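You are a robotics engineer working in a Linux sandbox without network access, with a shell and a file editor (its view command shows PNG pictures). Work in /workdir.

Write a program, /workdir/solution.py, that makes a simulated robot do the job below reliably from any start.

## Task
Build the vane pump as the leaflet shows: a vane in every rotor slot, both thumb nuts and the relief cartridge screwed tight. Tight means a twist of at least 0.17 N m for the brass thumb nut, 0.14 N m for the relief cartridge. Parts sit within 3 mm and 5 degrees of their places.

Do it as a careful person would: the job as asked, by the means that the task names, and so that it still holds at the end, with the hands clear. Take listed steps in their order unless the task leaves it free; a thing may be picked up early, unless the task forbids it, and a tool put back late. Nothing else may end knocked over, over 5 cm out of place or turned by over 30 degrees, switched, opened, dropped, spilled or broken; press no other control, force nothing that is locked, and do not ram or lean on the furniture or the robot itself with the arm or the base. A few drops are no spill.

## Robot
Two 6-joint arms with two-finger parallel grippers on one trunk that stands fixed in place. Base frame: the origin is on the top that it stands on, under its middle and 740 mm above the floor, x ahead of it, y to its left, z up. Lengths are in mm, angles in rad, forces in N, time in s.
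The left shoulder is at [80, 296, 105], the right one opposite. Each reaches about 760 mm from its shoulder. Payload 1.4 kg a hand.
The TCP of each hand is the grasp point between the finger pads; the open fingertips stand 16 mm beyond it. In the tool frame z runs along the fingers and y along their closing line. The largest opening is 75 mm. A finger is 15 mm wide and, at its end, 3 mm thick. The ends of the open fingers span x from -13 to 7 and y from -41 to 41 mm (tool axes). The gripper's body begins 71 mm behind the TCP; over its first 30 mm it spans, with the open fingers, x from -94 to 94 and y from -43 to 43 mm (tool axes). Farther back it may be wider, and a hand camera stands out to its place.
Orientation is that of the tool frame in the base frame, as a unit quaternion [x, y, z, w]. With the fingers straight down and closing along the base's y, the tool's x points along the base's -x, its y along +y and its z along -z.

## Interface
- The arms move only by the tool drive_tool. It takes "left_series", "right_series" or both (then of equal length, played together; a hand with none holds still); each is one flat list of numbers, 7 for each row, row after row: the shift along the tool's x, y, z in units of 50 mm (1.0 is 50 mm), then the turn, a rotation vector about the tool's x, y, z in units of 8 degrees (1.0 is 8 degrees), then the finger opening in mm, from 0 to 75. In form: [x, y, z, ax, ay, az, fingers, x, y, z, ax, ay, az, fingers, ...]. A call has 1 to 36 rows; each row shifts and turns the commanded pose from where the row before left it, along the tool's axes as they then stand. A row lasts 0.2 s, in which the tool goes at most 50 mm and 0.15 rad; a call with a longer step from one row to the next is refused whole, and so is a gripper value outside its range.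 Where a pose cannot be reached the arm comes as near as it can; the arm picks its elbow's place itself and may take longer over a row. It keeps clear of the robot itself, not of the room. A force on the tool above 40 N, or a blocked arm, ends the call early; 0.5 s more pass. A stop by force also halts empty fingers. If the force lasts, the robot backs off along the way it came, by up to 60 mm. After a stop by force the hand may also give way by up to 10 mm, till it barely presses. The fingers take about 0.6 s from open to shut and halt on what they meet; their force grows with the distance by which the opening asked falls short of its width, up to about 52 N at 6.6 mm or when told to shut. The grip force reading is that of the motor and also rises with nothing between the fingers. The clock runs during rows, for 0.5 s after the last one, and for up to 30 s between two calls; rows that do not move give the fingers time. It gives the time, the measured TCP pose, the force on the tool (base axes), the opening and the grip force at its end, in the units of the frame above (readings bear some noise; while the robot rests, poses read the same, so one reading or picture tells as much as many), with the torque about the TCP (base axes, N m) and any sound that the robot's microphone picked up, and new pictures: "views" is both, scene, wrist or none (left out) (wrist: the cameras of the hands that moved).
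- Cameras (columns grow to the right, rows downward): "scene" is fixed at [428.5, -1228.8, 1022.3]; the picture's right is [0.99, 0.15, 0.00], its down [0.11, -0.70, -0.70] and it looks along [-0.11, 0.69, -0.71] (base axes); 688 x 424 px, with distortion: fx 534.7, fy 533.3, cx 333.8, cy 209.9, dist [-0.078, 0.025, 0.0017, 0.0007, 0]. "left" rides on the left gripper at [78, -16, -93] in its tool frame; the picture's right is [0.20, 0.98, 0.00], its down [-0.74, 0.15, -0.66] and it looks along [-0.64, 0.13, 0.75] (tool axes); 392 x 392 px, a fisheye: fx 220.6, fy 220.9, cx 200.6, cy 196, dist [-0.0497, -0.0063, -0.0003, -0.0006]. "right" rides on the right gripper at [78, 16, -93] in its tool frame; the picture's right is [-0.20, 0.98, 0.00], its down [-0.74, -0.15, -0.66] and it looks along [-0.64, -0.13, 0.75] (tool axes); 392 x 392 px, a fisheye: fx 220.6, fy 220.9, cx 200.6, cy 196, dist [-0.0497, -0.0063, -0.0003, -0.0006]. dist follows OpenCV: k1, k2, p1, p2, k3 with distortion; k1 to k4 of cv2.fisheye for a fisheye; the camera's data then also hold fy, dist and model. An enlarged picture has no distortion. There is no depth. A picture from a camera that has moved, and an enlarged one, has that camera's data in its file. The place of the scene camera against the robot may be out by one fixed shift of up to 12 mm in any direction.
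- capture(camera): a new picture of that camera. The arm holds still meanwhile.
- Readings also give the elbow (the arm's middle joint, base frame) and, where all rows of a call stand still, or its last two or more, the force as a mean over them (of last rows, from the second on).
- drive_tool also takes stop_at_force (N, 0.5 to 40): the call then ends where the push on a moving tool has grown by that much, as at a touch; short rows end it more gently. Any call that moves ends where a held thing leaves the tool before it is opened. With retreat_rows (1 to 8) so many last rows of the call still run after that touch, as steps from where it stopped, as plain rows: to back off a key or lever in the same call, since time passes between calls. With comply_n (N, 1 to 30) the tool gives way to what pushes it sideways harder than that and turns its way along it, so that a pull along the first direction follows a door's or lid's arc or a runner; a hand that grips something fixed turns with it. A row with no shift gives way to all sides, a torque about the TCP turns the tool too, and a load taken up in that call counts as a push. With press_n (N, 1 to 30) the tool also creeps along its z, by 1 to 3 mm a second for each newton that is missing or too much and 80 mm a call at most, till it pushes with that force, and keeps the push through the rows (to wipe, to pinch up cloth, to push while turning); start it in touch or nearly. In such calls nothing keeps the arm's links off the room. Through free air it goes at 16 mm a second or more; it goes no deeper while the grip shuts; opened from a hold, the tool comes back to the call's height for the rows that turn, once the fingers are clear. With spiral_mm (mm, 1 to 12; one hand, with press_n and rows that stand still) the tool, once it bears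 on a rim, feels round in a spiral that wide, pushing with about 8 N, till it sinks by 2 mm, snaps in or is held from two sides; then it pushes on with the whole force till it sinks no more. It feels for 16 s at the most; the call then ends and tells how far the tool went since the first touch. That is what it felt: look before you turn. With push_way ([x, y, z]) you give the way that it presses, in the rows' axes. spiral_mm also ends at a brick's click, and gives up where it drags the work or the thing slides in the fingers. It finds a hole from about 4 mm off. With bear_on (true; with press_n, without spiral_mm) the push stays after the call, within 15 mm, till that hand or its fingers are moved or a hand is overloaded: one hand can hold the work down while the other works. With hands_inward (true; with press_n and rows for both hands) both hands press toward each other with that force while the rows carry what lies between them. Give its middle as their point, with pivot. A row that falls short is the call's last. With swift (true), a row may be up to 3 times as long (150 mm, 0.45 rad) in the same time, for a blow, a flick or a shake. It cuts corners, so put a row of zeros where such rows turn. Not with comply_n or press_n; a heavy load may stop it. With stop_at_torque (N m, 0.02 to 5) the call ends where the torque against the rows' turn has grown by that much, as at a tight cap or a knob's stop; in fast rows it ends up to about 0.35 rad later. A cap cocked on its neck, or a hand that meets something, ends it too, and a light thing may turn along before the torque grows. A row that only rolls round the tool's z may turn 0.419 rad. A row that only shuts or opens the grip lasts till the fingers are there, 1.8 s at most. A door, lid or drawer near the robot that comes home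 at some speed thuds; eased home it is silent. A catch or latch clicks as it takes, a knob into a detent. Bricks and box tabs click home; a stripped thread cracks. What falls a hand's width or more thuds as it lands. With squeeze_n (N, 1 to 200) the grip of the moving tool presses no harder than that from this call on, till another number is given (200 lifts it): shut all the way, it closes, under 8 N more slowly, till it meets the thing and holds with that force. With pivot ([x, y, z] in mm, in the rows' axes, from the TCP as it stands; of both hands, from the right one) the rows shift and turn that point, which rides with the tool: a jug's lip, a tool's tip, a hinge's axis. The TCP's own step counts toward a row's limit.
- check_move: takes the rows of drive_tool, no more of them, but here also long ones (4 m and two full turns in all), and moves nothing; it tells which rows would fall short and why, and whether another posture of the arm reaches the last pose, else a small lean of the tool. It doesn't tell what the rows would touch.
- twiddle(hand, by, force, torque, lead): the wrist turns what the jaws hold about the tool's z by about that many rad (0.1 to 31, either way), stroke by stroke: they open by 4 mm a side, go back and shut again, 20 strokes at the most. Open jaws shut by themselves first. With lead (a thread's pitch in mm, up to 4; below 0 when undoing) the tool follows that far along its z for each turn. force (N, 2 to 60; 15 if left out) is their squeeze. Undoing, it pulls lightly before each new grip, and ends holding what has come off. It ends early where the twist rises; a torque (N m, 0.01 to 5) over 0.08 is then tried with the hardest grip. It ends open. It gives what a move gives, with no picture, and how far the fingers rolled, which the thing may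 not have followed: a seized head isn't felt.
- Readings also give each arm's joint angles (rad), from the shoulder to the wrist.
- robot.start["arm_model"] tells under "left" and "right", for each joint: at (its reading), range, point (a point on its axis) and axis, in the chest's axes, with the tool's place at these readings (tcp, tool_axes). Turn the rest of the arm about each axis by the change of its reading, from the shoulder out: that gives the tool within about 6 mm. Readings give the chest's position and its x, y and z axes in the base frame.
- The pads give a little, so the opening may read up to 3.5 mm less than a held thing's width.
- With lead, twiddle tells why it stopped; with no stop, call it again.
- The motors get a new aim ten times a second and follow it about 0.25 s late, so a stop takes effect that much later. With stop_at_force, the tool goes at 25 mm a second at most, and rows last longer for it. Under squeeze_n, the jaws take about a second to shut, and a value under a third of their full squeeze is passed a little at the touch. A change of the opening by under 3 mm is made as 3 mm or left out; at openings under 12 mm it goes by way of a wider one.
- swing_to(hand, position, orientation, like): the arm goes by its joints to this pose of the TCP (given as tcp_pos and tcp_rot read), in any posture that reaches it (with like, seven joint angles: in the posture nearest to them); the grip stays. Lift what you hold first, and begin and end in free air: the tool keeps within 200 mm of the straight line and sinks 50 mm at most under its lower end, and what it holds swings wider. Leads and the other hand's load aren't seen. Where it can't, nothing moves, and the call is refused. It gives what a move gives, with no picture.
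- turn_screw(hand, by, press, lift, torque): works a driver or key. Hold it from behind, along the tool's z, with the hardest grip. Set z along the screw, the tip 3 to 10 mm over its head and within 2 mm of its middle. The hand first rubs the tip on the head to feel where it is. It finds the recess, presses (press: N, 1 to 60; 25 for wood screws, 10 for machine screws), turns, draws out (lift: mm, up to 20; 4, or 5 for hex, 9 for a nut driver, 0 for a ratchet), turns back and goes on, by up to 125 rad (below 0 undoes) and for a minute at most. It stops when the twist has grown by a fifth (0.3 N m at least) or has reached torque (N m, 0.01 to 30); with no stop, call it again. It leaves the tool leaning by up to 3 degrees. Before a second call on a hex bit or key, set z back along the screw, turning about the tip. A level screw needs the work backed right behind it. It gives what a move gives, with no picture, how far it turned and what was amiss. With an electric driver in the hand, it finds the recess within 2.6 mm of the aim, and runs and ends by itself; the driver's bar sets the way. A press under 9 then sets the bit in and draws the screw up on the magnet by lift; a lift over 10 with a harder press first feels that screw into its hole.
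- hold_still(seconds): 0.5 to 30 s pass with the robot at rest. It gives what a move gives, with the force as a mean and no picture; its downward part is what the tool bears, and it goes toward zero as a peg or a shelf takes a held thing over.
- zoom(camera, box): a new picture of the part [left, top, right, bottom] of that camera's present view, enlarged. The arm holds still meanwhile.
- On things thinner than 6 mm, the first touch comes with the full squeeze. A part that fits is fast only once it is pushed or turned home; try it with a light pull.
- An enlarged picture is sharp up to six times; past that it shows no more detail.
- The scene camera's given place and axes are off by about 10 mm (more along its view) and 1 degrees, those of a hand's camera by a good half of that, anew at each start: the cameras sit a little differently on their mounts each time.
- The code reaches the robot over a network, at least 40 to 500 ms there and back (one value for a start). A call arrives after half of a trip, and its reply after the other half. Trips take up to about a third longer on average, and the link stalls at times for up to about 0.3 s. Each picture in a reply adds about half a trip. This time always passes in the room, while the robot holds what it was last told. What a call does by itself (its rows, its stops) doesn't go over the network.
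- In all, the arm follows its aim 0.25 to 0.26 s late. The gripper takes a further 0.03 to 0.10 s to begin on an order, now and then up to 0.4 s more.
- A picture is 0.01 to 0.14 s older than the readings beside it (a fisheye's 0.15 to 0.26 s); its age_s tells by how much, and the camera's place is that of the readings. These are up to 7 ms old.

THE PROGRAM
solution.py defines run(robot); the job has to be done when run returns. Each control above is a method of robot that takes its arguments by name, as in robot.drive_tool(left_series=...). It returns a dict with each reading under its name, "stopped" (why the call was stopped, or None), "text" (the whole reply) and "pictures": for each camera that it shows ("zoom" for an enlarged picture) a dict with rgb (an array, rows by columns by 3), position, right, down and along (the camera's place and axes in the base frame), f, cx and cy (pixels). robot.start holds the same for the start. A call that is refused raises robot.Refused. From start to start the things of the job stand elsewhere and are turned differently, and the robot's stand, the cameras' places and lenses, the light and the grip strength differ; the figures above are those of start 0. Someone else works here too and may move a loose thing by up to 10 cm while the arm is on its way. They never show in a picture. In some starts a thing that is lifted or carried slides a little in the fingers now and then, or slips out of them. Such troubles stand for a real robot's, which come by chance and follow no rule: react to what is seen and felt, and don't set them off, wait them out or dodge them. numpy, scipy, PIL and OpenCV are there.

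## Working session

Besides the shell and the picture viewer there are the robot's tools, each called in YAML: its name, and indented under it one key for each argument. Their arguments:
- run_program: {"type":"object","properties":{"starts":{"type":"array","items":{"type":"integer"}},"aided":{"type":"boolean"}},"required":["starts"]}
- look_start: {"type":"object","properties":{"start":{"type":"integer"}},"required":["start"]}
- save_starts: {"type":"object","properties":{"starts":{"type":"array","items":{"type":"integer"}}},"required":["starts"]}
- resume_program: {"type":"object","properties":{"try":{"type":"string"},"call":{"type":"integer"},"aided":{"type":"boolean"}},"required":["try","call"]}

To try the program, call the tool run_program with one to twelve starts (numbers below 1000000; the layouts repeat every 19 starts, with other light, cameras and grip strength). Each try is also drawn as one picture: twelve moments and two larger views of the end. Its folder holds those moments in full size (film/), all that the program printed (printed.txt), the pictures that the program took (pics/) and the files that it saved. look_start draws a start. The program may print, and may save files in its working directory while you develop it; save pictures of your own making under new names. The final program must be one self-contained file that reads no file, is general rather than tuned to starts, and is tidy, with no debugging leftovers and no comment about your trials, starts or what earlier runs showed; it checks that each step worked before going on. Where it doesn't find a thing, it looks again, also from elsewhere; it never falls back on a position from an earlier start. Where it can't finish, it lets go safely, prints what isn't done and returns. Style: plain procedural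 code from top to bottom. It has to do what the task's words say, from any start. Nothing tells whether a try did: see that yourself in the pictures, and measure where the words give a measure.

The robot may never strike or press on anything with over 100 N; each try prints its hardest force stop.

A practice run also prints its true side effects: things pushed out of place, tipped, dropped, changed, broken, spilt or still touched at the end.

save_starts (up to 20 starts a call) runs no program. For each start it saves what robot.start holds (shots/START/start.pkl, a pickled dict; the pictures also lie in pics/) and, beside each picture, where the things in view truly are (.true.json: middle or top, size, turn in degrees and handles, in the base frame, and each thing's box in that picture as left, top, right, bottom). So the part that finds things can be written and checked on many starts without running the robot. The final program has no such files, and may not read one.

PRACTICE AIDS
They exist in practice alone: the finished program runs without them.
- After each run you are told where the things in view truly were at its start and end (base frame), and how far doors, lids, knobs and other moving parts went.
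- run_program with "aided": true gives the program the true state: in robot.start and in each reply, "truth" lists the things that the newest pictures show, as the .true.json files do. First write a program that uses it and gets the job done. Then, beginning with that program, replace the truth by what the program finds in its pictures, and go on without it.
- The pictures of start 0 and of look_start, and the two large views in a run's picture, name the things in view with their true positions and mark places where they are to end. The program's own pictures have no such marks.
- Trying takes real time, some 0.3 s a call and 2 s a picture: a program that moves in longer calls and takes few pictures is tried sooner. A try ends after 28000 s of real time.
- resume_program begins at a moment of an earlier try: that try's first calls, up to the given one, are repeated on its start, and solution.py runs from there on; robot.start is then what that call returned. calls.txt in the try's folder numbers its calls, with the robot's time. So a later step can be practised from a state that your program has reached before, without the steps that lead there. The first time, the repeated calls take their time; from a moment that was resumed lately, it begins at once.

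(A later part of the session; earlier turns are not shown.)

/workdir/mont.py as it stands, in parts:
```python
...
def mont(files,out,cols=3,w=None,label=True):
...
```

View /workdir/v/a.png

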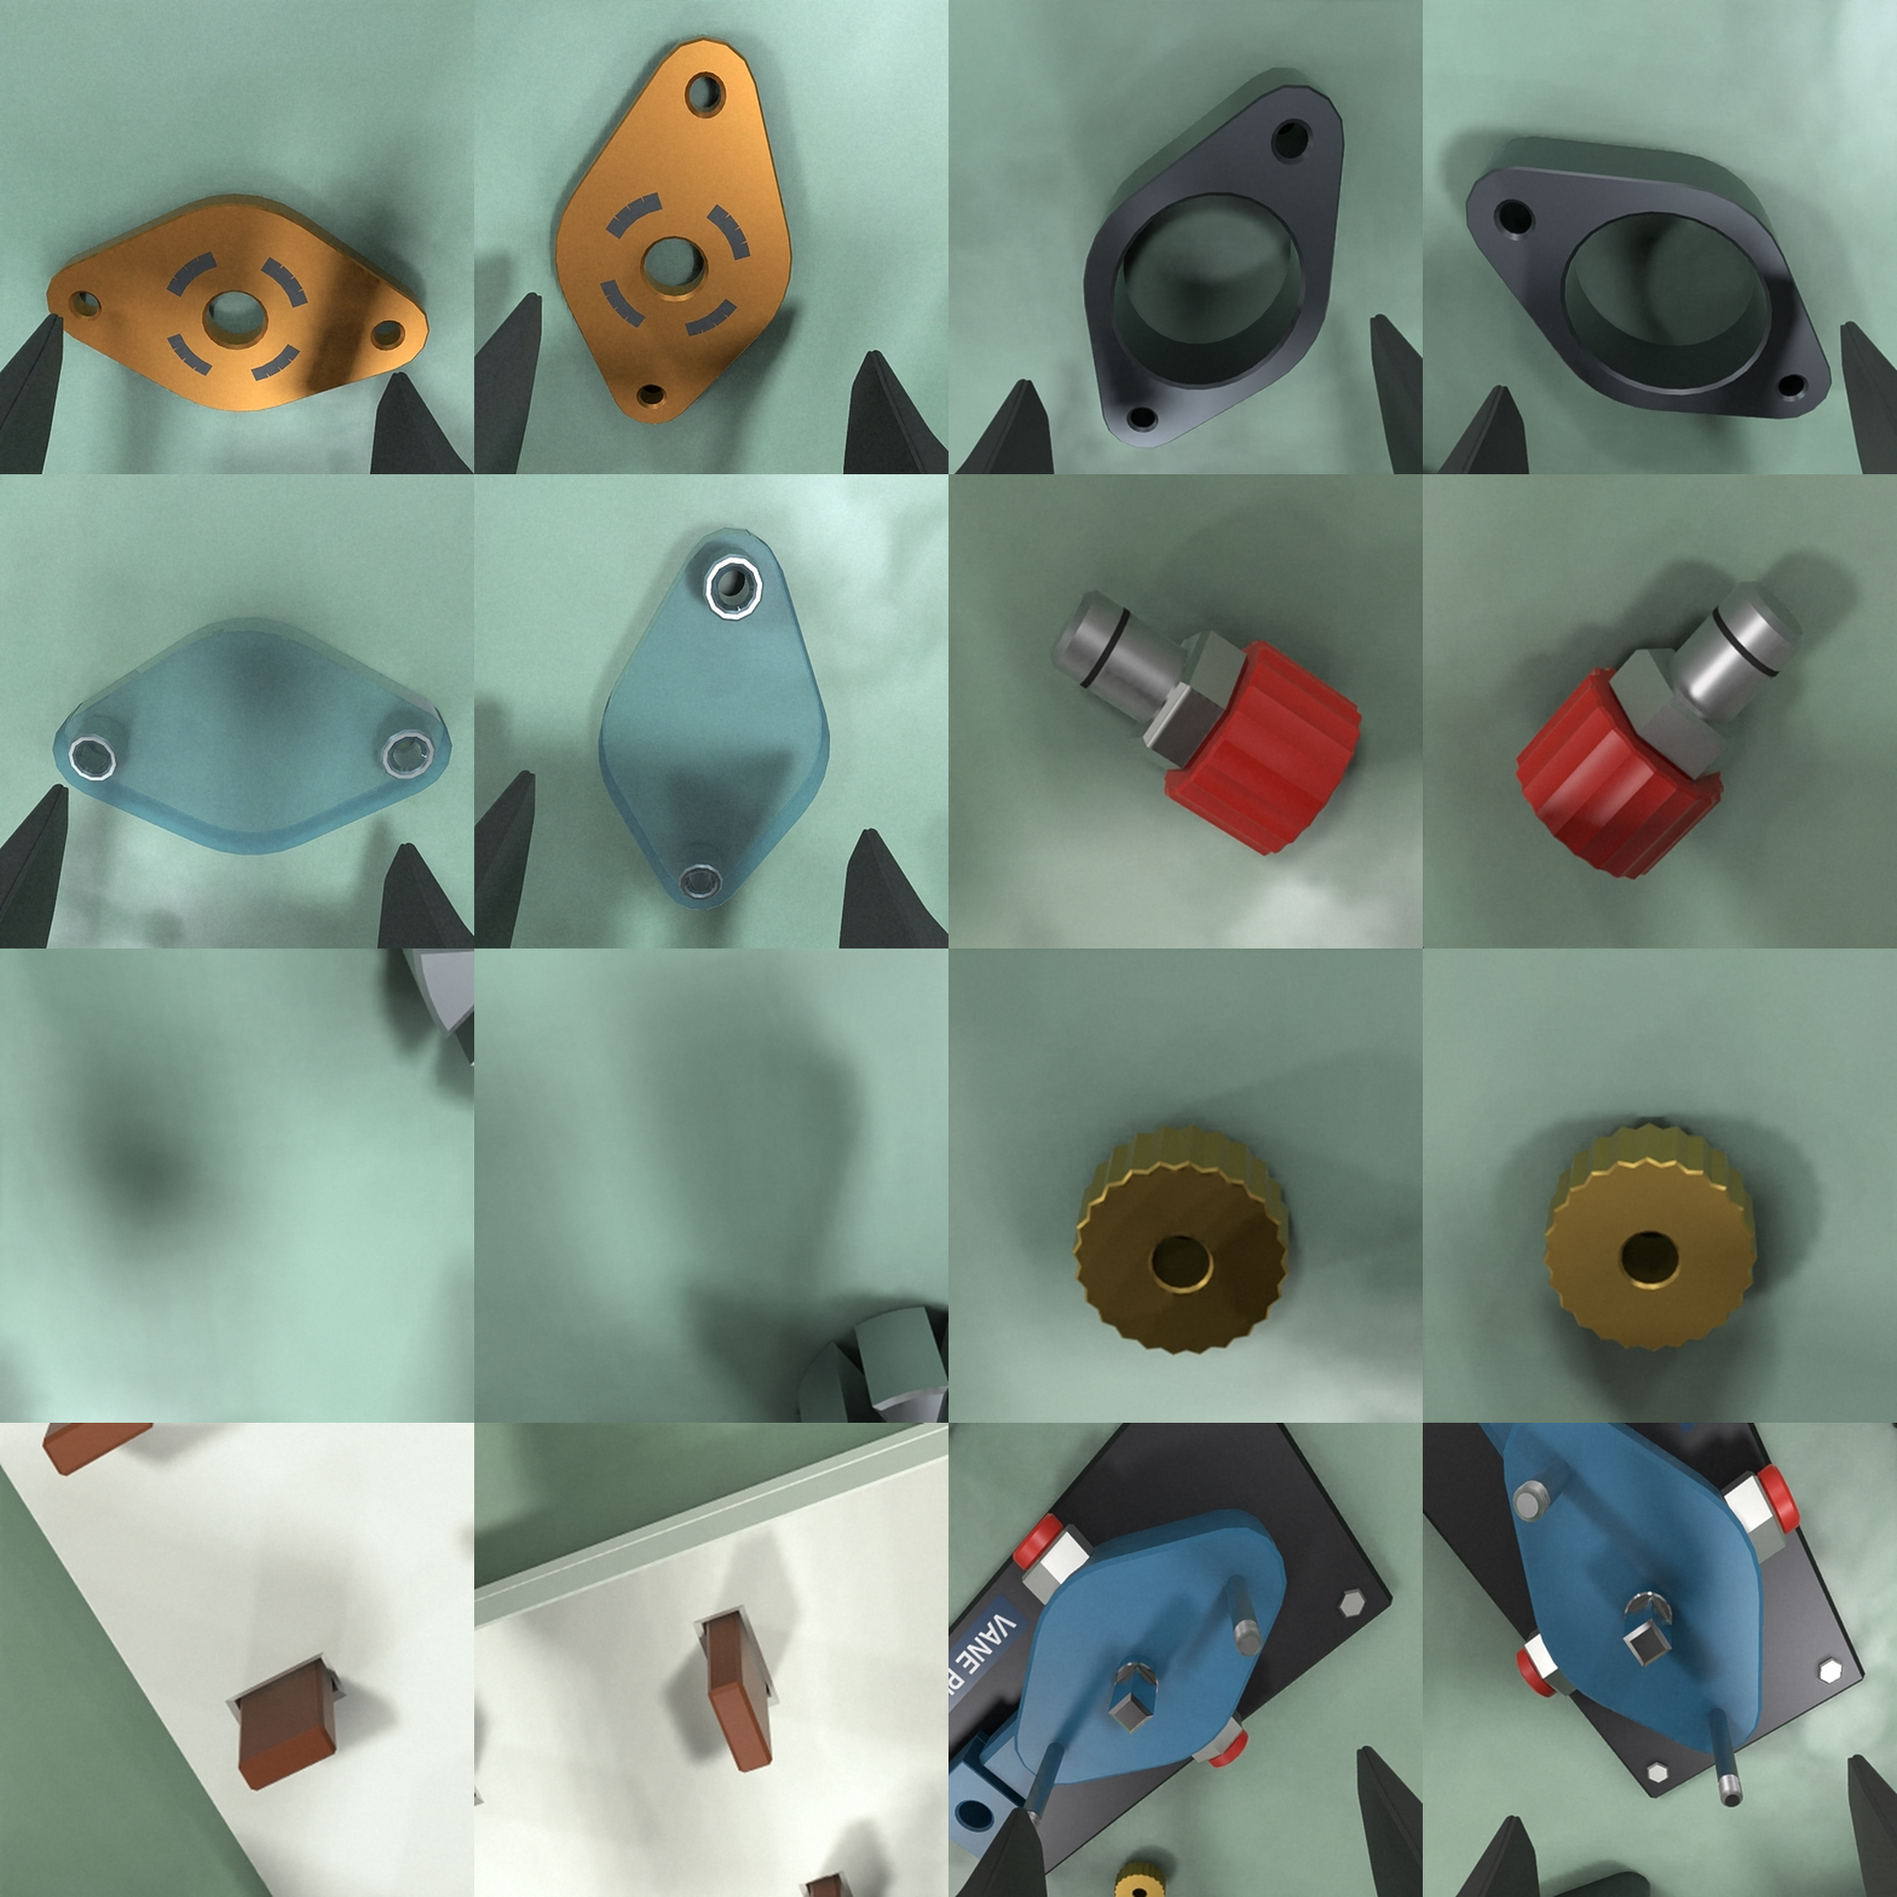

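```bash
cd /workdir; ls; ls runs; cat dev/lib0.py; cat mont.py
```

```text
dev
mont.py
pics
runs
shots
solution.py
src
start0
v
002_start1
003_start1
004_start1
005_start12
005_start17
005_start5
005_start8
006_start1
006_start10
006_start18
006_start2
006_start4
006_start9
007_start1
007_start10
007_start4
008_start3
008_start9
import numpy as np, time, pickle
from scipy.spatial.transform import Rotation as Rot
np.set_printoptions(precision=2,suppress=True,linewidth=200)
FLIP=np.diag([-1.,1,-1])
SIDE={'left':1,'right':-1}
def pose(R,p):
    T=np.eye(4);T[:3,:3]=R;T[:3,3]=p;return T
def rv(v): return Rot.from_rotvec(v).as_matrix()
def Rz(a): return rv([0,0,a])
def Ry(a): return rv([0,a,0])
def Rx(a): return rv([a,0,0])
inv=np.linalg.inv
LO=np.array([-2.58,-1.53,0.26,-1.53,-1.53,-2.05]);HI=np.array([2.58,2.05,3.05,1.53,1.53,2.05])
def fk(h,a):
    A=Rz(a[0]);p=np.array([60,300*SIDE[h],105.])+A@[20,0,0]
    p=p+A@Ry(a[1])@[0,0,264]+A@Ry(a[1]+a[2]-np.pi/2)@[245,0,60]
    B=A@Ry(a[1]+a[2]+a[3]-np.pi);p=p+B@[0,0,-74]
    R=B@Rx(a[4])@Rz(a[5])@FLIP
    return pose(R,p+R@[44,0,166.3])
def ik(h,T,check=True):
    W=T[:3,3]-T[:3,:3]@[44,0,166.3]-[60,300*SIDE[h],105]
    az=np.arctan2(W[1],W[0]);M=Rz(-az)@T[:3,:3]@FLIP
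    b=-np.arcsin(M[1,2]);ph=np.arctan2(M[0,2],M[2,2]);c=np.arctan2(M[1,0],M[1,1])
    r=np.hypot(W[0],W[1])-20+74*np.sin(ph);z=W[2]+74*np.cos(ph)
    L=np.hypot(245,60);cs=(r*r+z*z-264**2-L*L)/(2*264*L)
    if abs(cs)>1: return None
    e=np.arccos(cs);q2=np.arctan2(r,z)-np.arctan2(L*np.sin(e),264+L*np.cos(e));q4=e+np.arctan2(60,245)
    a=np.array([az,q2,q4,ph+np.pi-q2-q4,b,c])
    return a if (not check) or ((a>LO).all() and (a<HI).all()) else None
def read(r,h): return pose(Rot.from_quat(r[h+'_tcp_rot']).as_matrix(),r[h+'_tcp_pos'])
def joints(r,h):
    q=r[h+'_joint angles'];s=SIDE[h]
    return np.array([-s*q[0],q[1],q[3],q[4],s*(q[5]-np.pi/2),s*q[6]])
class S: pass
LOG=[]
def begin(robot):
    S.robot=robot;S.r=robot.start;S.cmd={h:read(S.r,h) for h in SIDE};S.grip={h:75 for h in SIDE}
    S.mount={}
    for h in SIDE:
        c=S.r['pictures'][h]
        S.mount[h]=inv(read(S.r,h))@campose(c)
def campose(c): return pose(Rot.from_matrix(np.c_[c['right'],c['down'],c['along']]).as_matrix(),c['position'])
def drive(h,Ts,grip=None,**kw):
    if grip is not None: S.grip[h]=grip
    for i in range(0,len(Ts),36):
        rows=[]
        for T in Ts[i:i+36]:
            D=inv(S.cmd[h])@T;S.cmd[h]=T
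            rows+=list(D[:3,3]/50)+list(np.degrees(Rot.from_matrix(D[:3,:3]).as_rotvec())/8)+[S.grip[h]]
        S.r=r=S.robot.drive_tool(**{h+'_series':[float(x) for x in rows]},**kw)
        LOG.append(dict(h=h,cmd=S.cmd[h].copy(),r={k:v for k,v in r.items() if k not in('pictures','truth')}))
        extra=[l for l in r['text'].split('\n') if not l.startswith(('left','right','clock','chest'))]
        if extra or r['stopped']: print('  >>',r['stopped'],extra)
    return r
def line(h,T,step=30,turn=0.12,hold=0,**kw):
    A=S.cmd[h];w=Rot.from_matrix(A[:3,:3].T@T[:3,:3]).as_rotvec();d=T[:3,3]-A[:3,3]
    n=int(max(np.linalg.norm(d)/step,np.linalg.norm(w)/turn))+1
    return drive(h,[pose(A[:3,:3]@rv(w*k/n),A[:3,3]+d*k/n) for k in range(1,n+1)]+[T]*hold,**kw)
def jmove(h,a1,hold=0,**kw):
    a0=ik(h,S.cmd[h],False)
    for n in range(1,80):
        Ts=[fk(h,a0+(a1-a0)*k/n) for k in range(n+1)]
        D=[inv(A)@B for A,B in zip(Ts,Ts[1:])]
        if max(np.linalg.norm(x[:3,3]) for x in D)<35 and max(Rot.from_matrix(x[:3,:3]).magnitude() for x in D)<0.14: break
    return drive(h,Ts[1:]+[Ts[-1]]*hold,**kw)
def down(yaw,p): return pose(Rz(yaw)@FLIP,p)
def project(c,T,P):
    d=(np.asarray(P,float)-T[:3,3])@T[:3,:3]
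    k=c.get('dist');m=c.get('model')
    if m=='fisheye':
        r=np.hypot(d[...,0],d[...,1])+1e-9;t=np.arctan2(r,d[...,2]);s=t*(1+k[0]*t**2+k[1]*t**4+k[2]*t**6+k[3]*t**8)/r
        x,y=d[...,0]*s,d[...,1]*s
    else:
        x,y=d[...,0]/d[...,2],d[...,1]/d[...,2]
        if m=='radial':
            r2=x*x+y*y;s=1+k[0]*r2+k[1]*r2*r2
            x,y=x*s+2*k[2]*x*y+k[3]*(r2+2*x*x),y*s+k[2]*(r2+2*y*y)+2*k[3]*x*y
    return np.stack([c['cx']+c['f']*x,c['cy']+c.get('fy',c['f'])*y],-1)
SHOTS=[]
def zoom(h,P,tag,margin=0):
    c=S.robot.start['pictures'][h]
    T=campose(c) if h=='scene' else read(S.r,h)@S.mount[h]
    uv=project(c,T,P);H,W=c['rgb'].shape[:2]
    lo=np.maximum(uv.min(0)-margin,0);hi=np.minimum(uv.max(0)+margin,[W-1,H-1])
    r=S.robot.zoom(camera=h,box=[float(x) for x in (*lo,*hi)])
    z=r['pictures']['zoom']
    SHOTS.append(dict(tag=tag,h=h,pic=z,r={k:v for k,v in S.r.items() if k not in('pictures','truth')},box=(lo,hi),truth=r.get('truth')))
    return z
def cube(c,s,yaw=0): return np.array([[x,y,z] for x in(-.5,.5) for y in(-.5,.5) for z in(-.5,.5)])*s@Rz(yaw).T+c
def dump():
    pickle.dump(dict(shots=SHOTS,log=LOG,start=S.robot.start),open('data.pkl','wb'))
import cv2
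def window(h,P,tag,margin=0):
    c=S.robot.start['pictures'][h]
    T=campose(c) if h=='scene' else read(S.r,h)@S.mount[h]
    d=(P-T[:3,3])@T[:3,:3];u=d[:,:2]/d[:,2:]
    mid=(u.min(0)+u.max(0))/2;half=np.ptp(u,axis=0).max()/2+margin
    want=np.r_[mid-half,mid+half]
    K=np.array([[c['f'],0,c['cx']],[0,c['fy'],c['cy']],[0,0,1]])
    box=project(c,np.eye(4),np.c_[want.reshape(2,2),[1,1]]).ravel()
    H,W=c['rgb'].shape[:2]
    for _ in range(40):
        pts=box[[[0,1],[2,1],[2,3],[0,3]]][None]
        g=(cv2.fisheye.undistortPoints(pts,K,c['dist']) if h!='scene' else cv2.undistortPoints(pts,K,c['dist'])).reshape(-1,2)
        got=np.r_[g.min(0),g.max(0)]
        box=np.clip(box+0.6*c['f']*(np.arctan(want)-np.arctan(got)),0,[W-1,H-1,W-1,H-1])
    r=S.robot.zoom(camera=h,box=[float(x) for x in box])
    z=r['pictures']['zoom']
    SHOTS.append(dict(tag=tag,h=h,pic=z,r={k:v for k,v in S.r.items() if k not in('pictures','truth')},want=want,truth=r.get('truth')))
    return z
import sys,glob
from PIL import Image, ImageDraw
def mont(files,out,cols=3,w=None,label=True):
    ims=[Image.open(f).convert('RGB') if isinstance(f,str) else Image.fromarray(f) for f in files]
    if w: ims=[i.resize((w,int(i.height*w/i.width)),Image.LANCZOS) for i in ims]
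    W=max(i.width for i in ims);H=max(i.height for i in ims)
    rows=(len(ims)+cols-1)//cols
    M=Image.new('RGB',(W*cols,H*rows))
    d=ImageDraw.Draw(M)
    for k,i in enumerate(ims):
        M.paste(i,((k%cols)*W,(k//cols)*H))
        if label and isinstance(files[k],str): d.text(((k%cols)*W+3,(k//cols)*H+3),files[k].split('/')[-1],fill=(255,255,0))
    M.save(out)
if __name__=='__main__':
    mont(sys.argv[4:],sys.argv[1],int(sys.argv[2]),int(sys.argv[3]) or None)
```

View /workdir/start0/pics/000_scene.png

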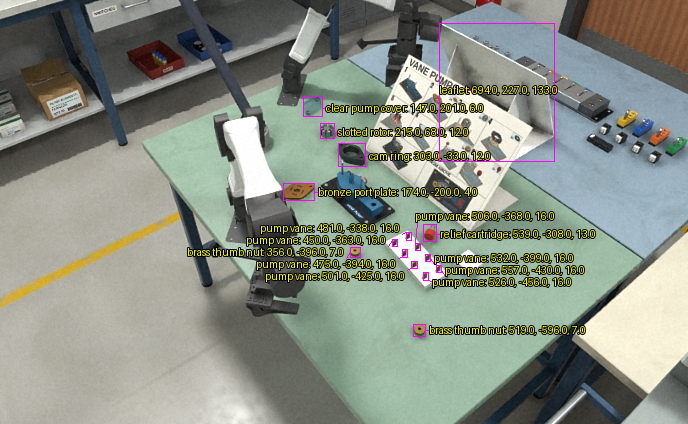

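```bash
cd /workdir; cat shots/1/pics/*scene*.true.json | python3 -c "
import json,sys
d=json.load(sys.stdin)
print(json.dumps(d)[:2500])"; python3 - <<'E'
import pickle,sys
sys.path.insert(0,'.')
from mont import mont
d=pickle.load(open('runs/007_start1/data.pkl','rb'))
print([ (i,s['tag']) for i,s in enumerate(d['shots'])])
S=d['shots']
sel=[]
for t in ['plate','cover','cart','pump','port','nut','tray','vane','ring']:
    ii=[i for i,s in enumerate(S) if s['tag']==t]
    sel+=[ii[0]]
sel+=[[i for i,s in enumerate(S) if s['tag']=='pump'][k] for k in (3,6,9)]
mont([S[i]['pic']['rgb'] for i in sel],'v/a.png',4,360)
print(S[0]['pic'].keys())
E
```

```text
{"time_s": 0.0, "things": [{"name": "bronze port plate", "centre": [317.0, 173.0, 4.0], "size": [100.0, 60.0, 8.0], "yaw": -5.0, "tilt": 0, "foot_top_z": [0.0, 8.0], "box": [195, 300, 230, 340]}, {"name": "cam ring", "centre": [424.0, 68.0, 12.0], "size": [100.0, 60.0, 24.0], "yaw": -161.0, "tilt": 0, "foot_top_z": [0.0, 24.0], "box": [198, 238, 243, 268]}, {"name": "slotted rotor", "centre": [189.0, -61.0, 12.0], "size": [42.0, 42.0, 24.0], "yaw": 152.0, "tilt": 0, "foot_top_z": [0.0, 24.0], "box": [334, 270, 355, 294]}, {"name": "pump vane", "centre": [211.0, -313.0, 16.0], "size": [11.0, 4.0, 24.0], "yaw": -1.0, "tilt": 0, "foot_top_z": [4.0, 28.0], "box": [412, 201, 417, 209]}, {"name": "pump vane", "centre": [211.0, -353.0, 16.0], "size": [11.0, 4.0, 24.0], "yaw": -1.0, "tilt": 0, "foot_top_z": [4.0, 28.0], "box": [423, 191, 429, 199]}, {"name": "pump vane", "centre": [210.0, -393.0, 16.0], "size": [11.0, 4.0, 24.0], "yaw": -1.0, "tilt": 0, "foot_top_z": [4.0, 28.0], "box": [434, 182, 440, 190]}, {"name": "pump vane", "centre": [210.0, -433.0, 16.0], "size": [11.0, 4.0, 24.0], "yaw": -1.0, "tilt": 0, "foot_top_z": [4.0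, 28.0], "box": [445, 173, 451, 181]}, {"name": "pump vane", "centre": [251.0, -313.0, 16.0], "size": [11.0, 4.0, 24.0], "yaw": -1.0, "tilt": 0, "foot_top_z": [4.0, 28.0], "box": [399, 191, 404, 199]}, {"name": "pump vane", "centre": [251.0, -353.0, 16.0], "size": [11.0, 4.0, 24.0], "yaw": -1.0, "tilt": 0, "foot_top_z": [4.0, 28.0], "box": [410, 182, 415, 189]}, {"name": "pump vane", "centre": [250.0, -393.0, 16.0], "size": [11.0, 4.0, 24.0], "yaw": -1.0, "tilt": 0, "foot_top_z": [4.0, 28.0], "box": [421, 172, 426, 180]}, {"name": "pump vane", "centre": [250.0, -433.0, 16.0], "size": [11.0, 4.0, 24.0], "yaw": -1.0, "tilt": 0, "foot_top_z": [4.0, 28.0], "box": [431, 164, 437, 172]}, {"name": "clear pump cover", "centre": [345.0, 316.0, 6.0], "size": [100.0, 60.0, 12.0], "yaw": -149.0, "tilt": 0, "foot_top_z": [0.0, 12.0], "box": [115, 349, 157, 376]}, {"name": "brass thumb nut", "centre": [219.0, -157.0, 7.0], "size": [25.0, 25.0, 13.0], "yaw": 33.0, "tilt": 0, "foot_top_z": [0.0, 13.0], "box": [359, 241, 371, 253]}, {"name": "brass thumb nut", "centre": [380.0, -145.0, 7.0], "size": [25.0, 25.0, 13.0], "yaw": 39.0, "tilt": 0, "foot_top_z": [0.0, 13.0], "box": [302, 203, 313, 214]}, {"name": "relief cartridge", "centre": [397.0, -297.0, 13.0], "size": [26.0, 26.0, 42.0], "yaw": 148.0, "tilt": 90, "foot_top_z": [0.0, 26.0], "box": [341, 15
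[(0, 'plate'), (1, 'plate'), (2, 'plate'), (3, 'plate'), (4, 'cover'), (5, 'cover'), (6, 'cover'), (7, 'cover'), (8, 'cart'), (9, 'cart'), (10, 'cart'), (11, 'cart'), (12, 'pump'), (13, 'pump'), (14, 'pump'), (15, 'pump'), (16, 'port'), (17, 'port'), (18, 'port'), (19, 'port')]Traceback (most recent call last):
  File "<stdin>", line 10, in <module>
IndexError: list index out of range
```

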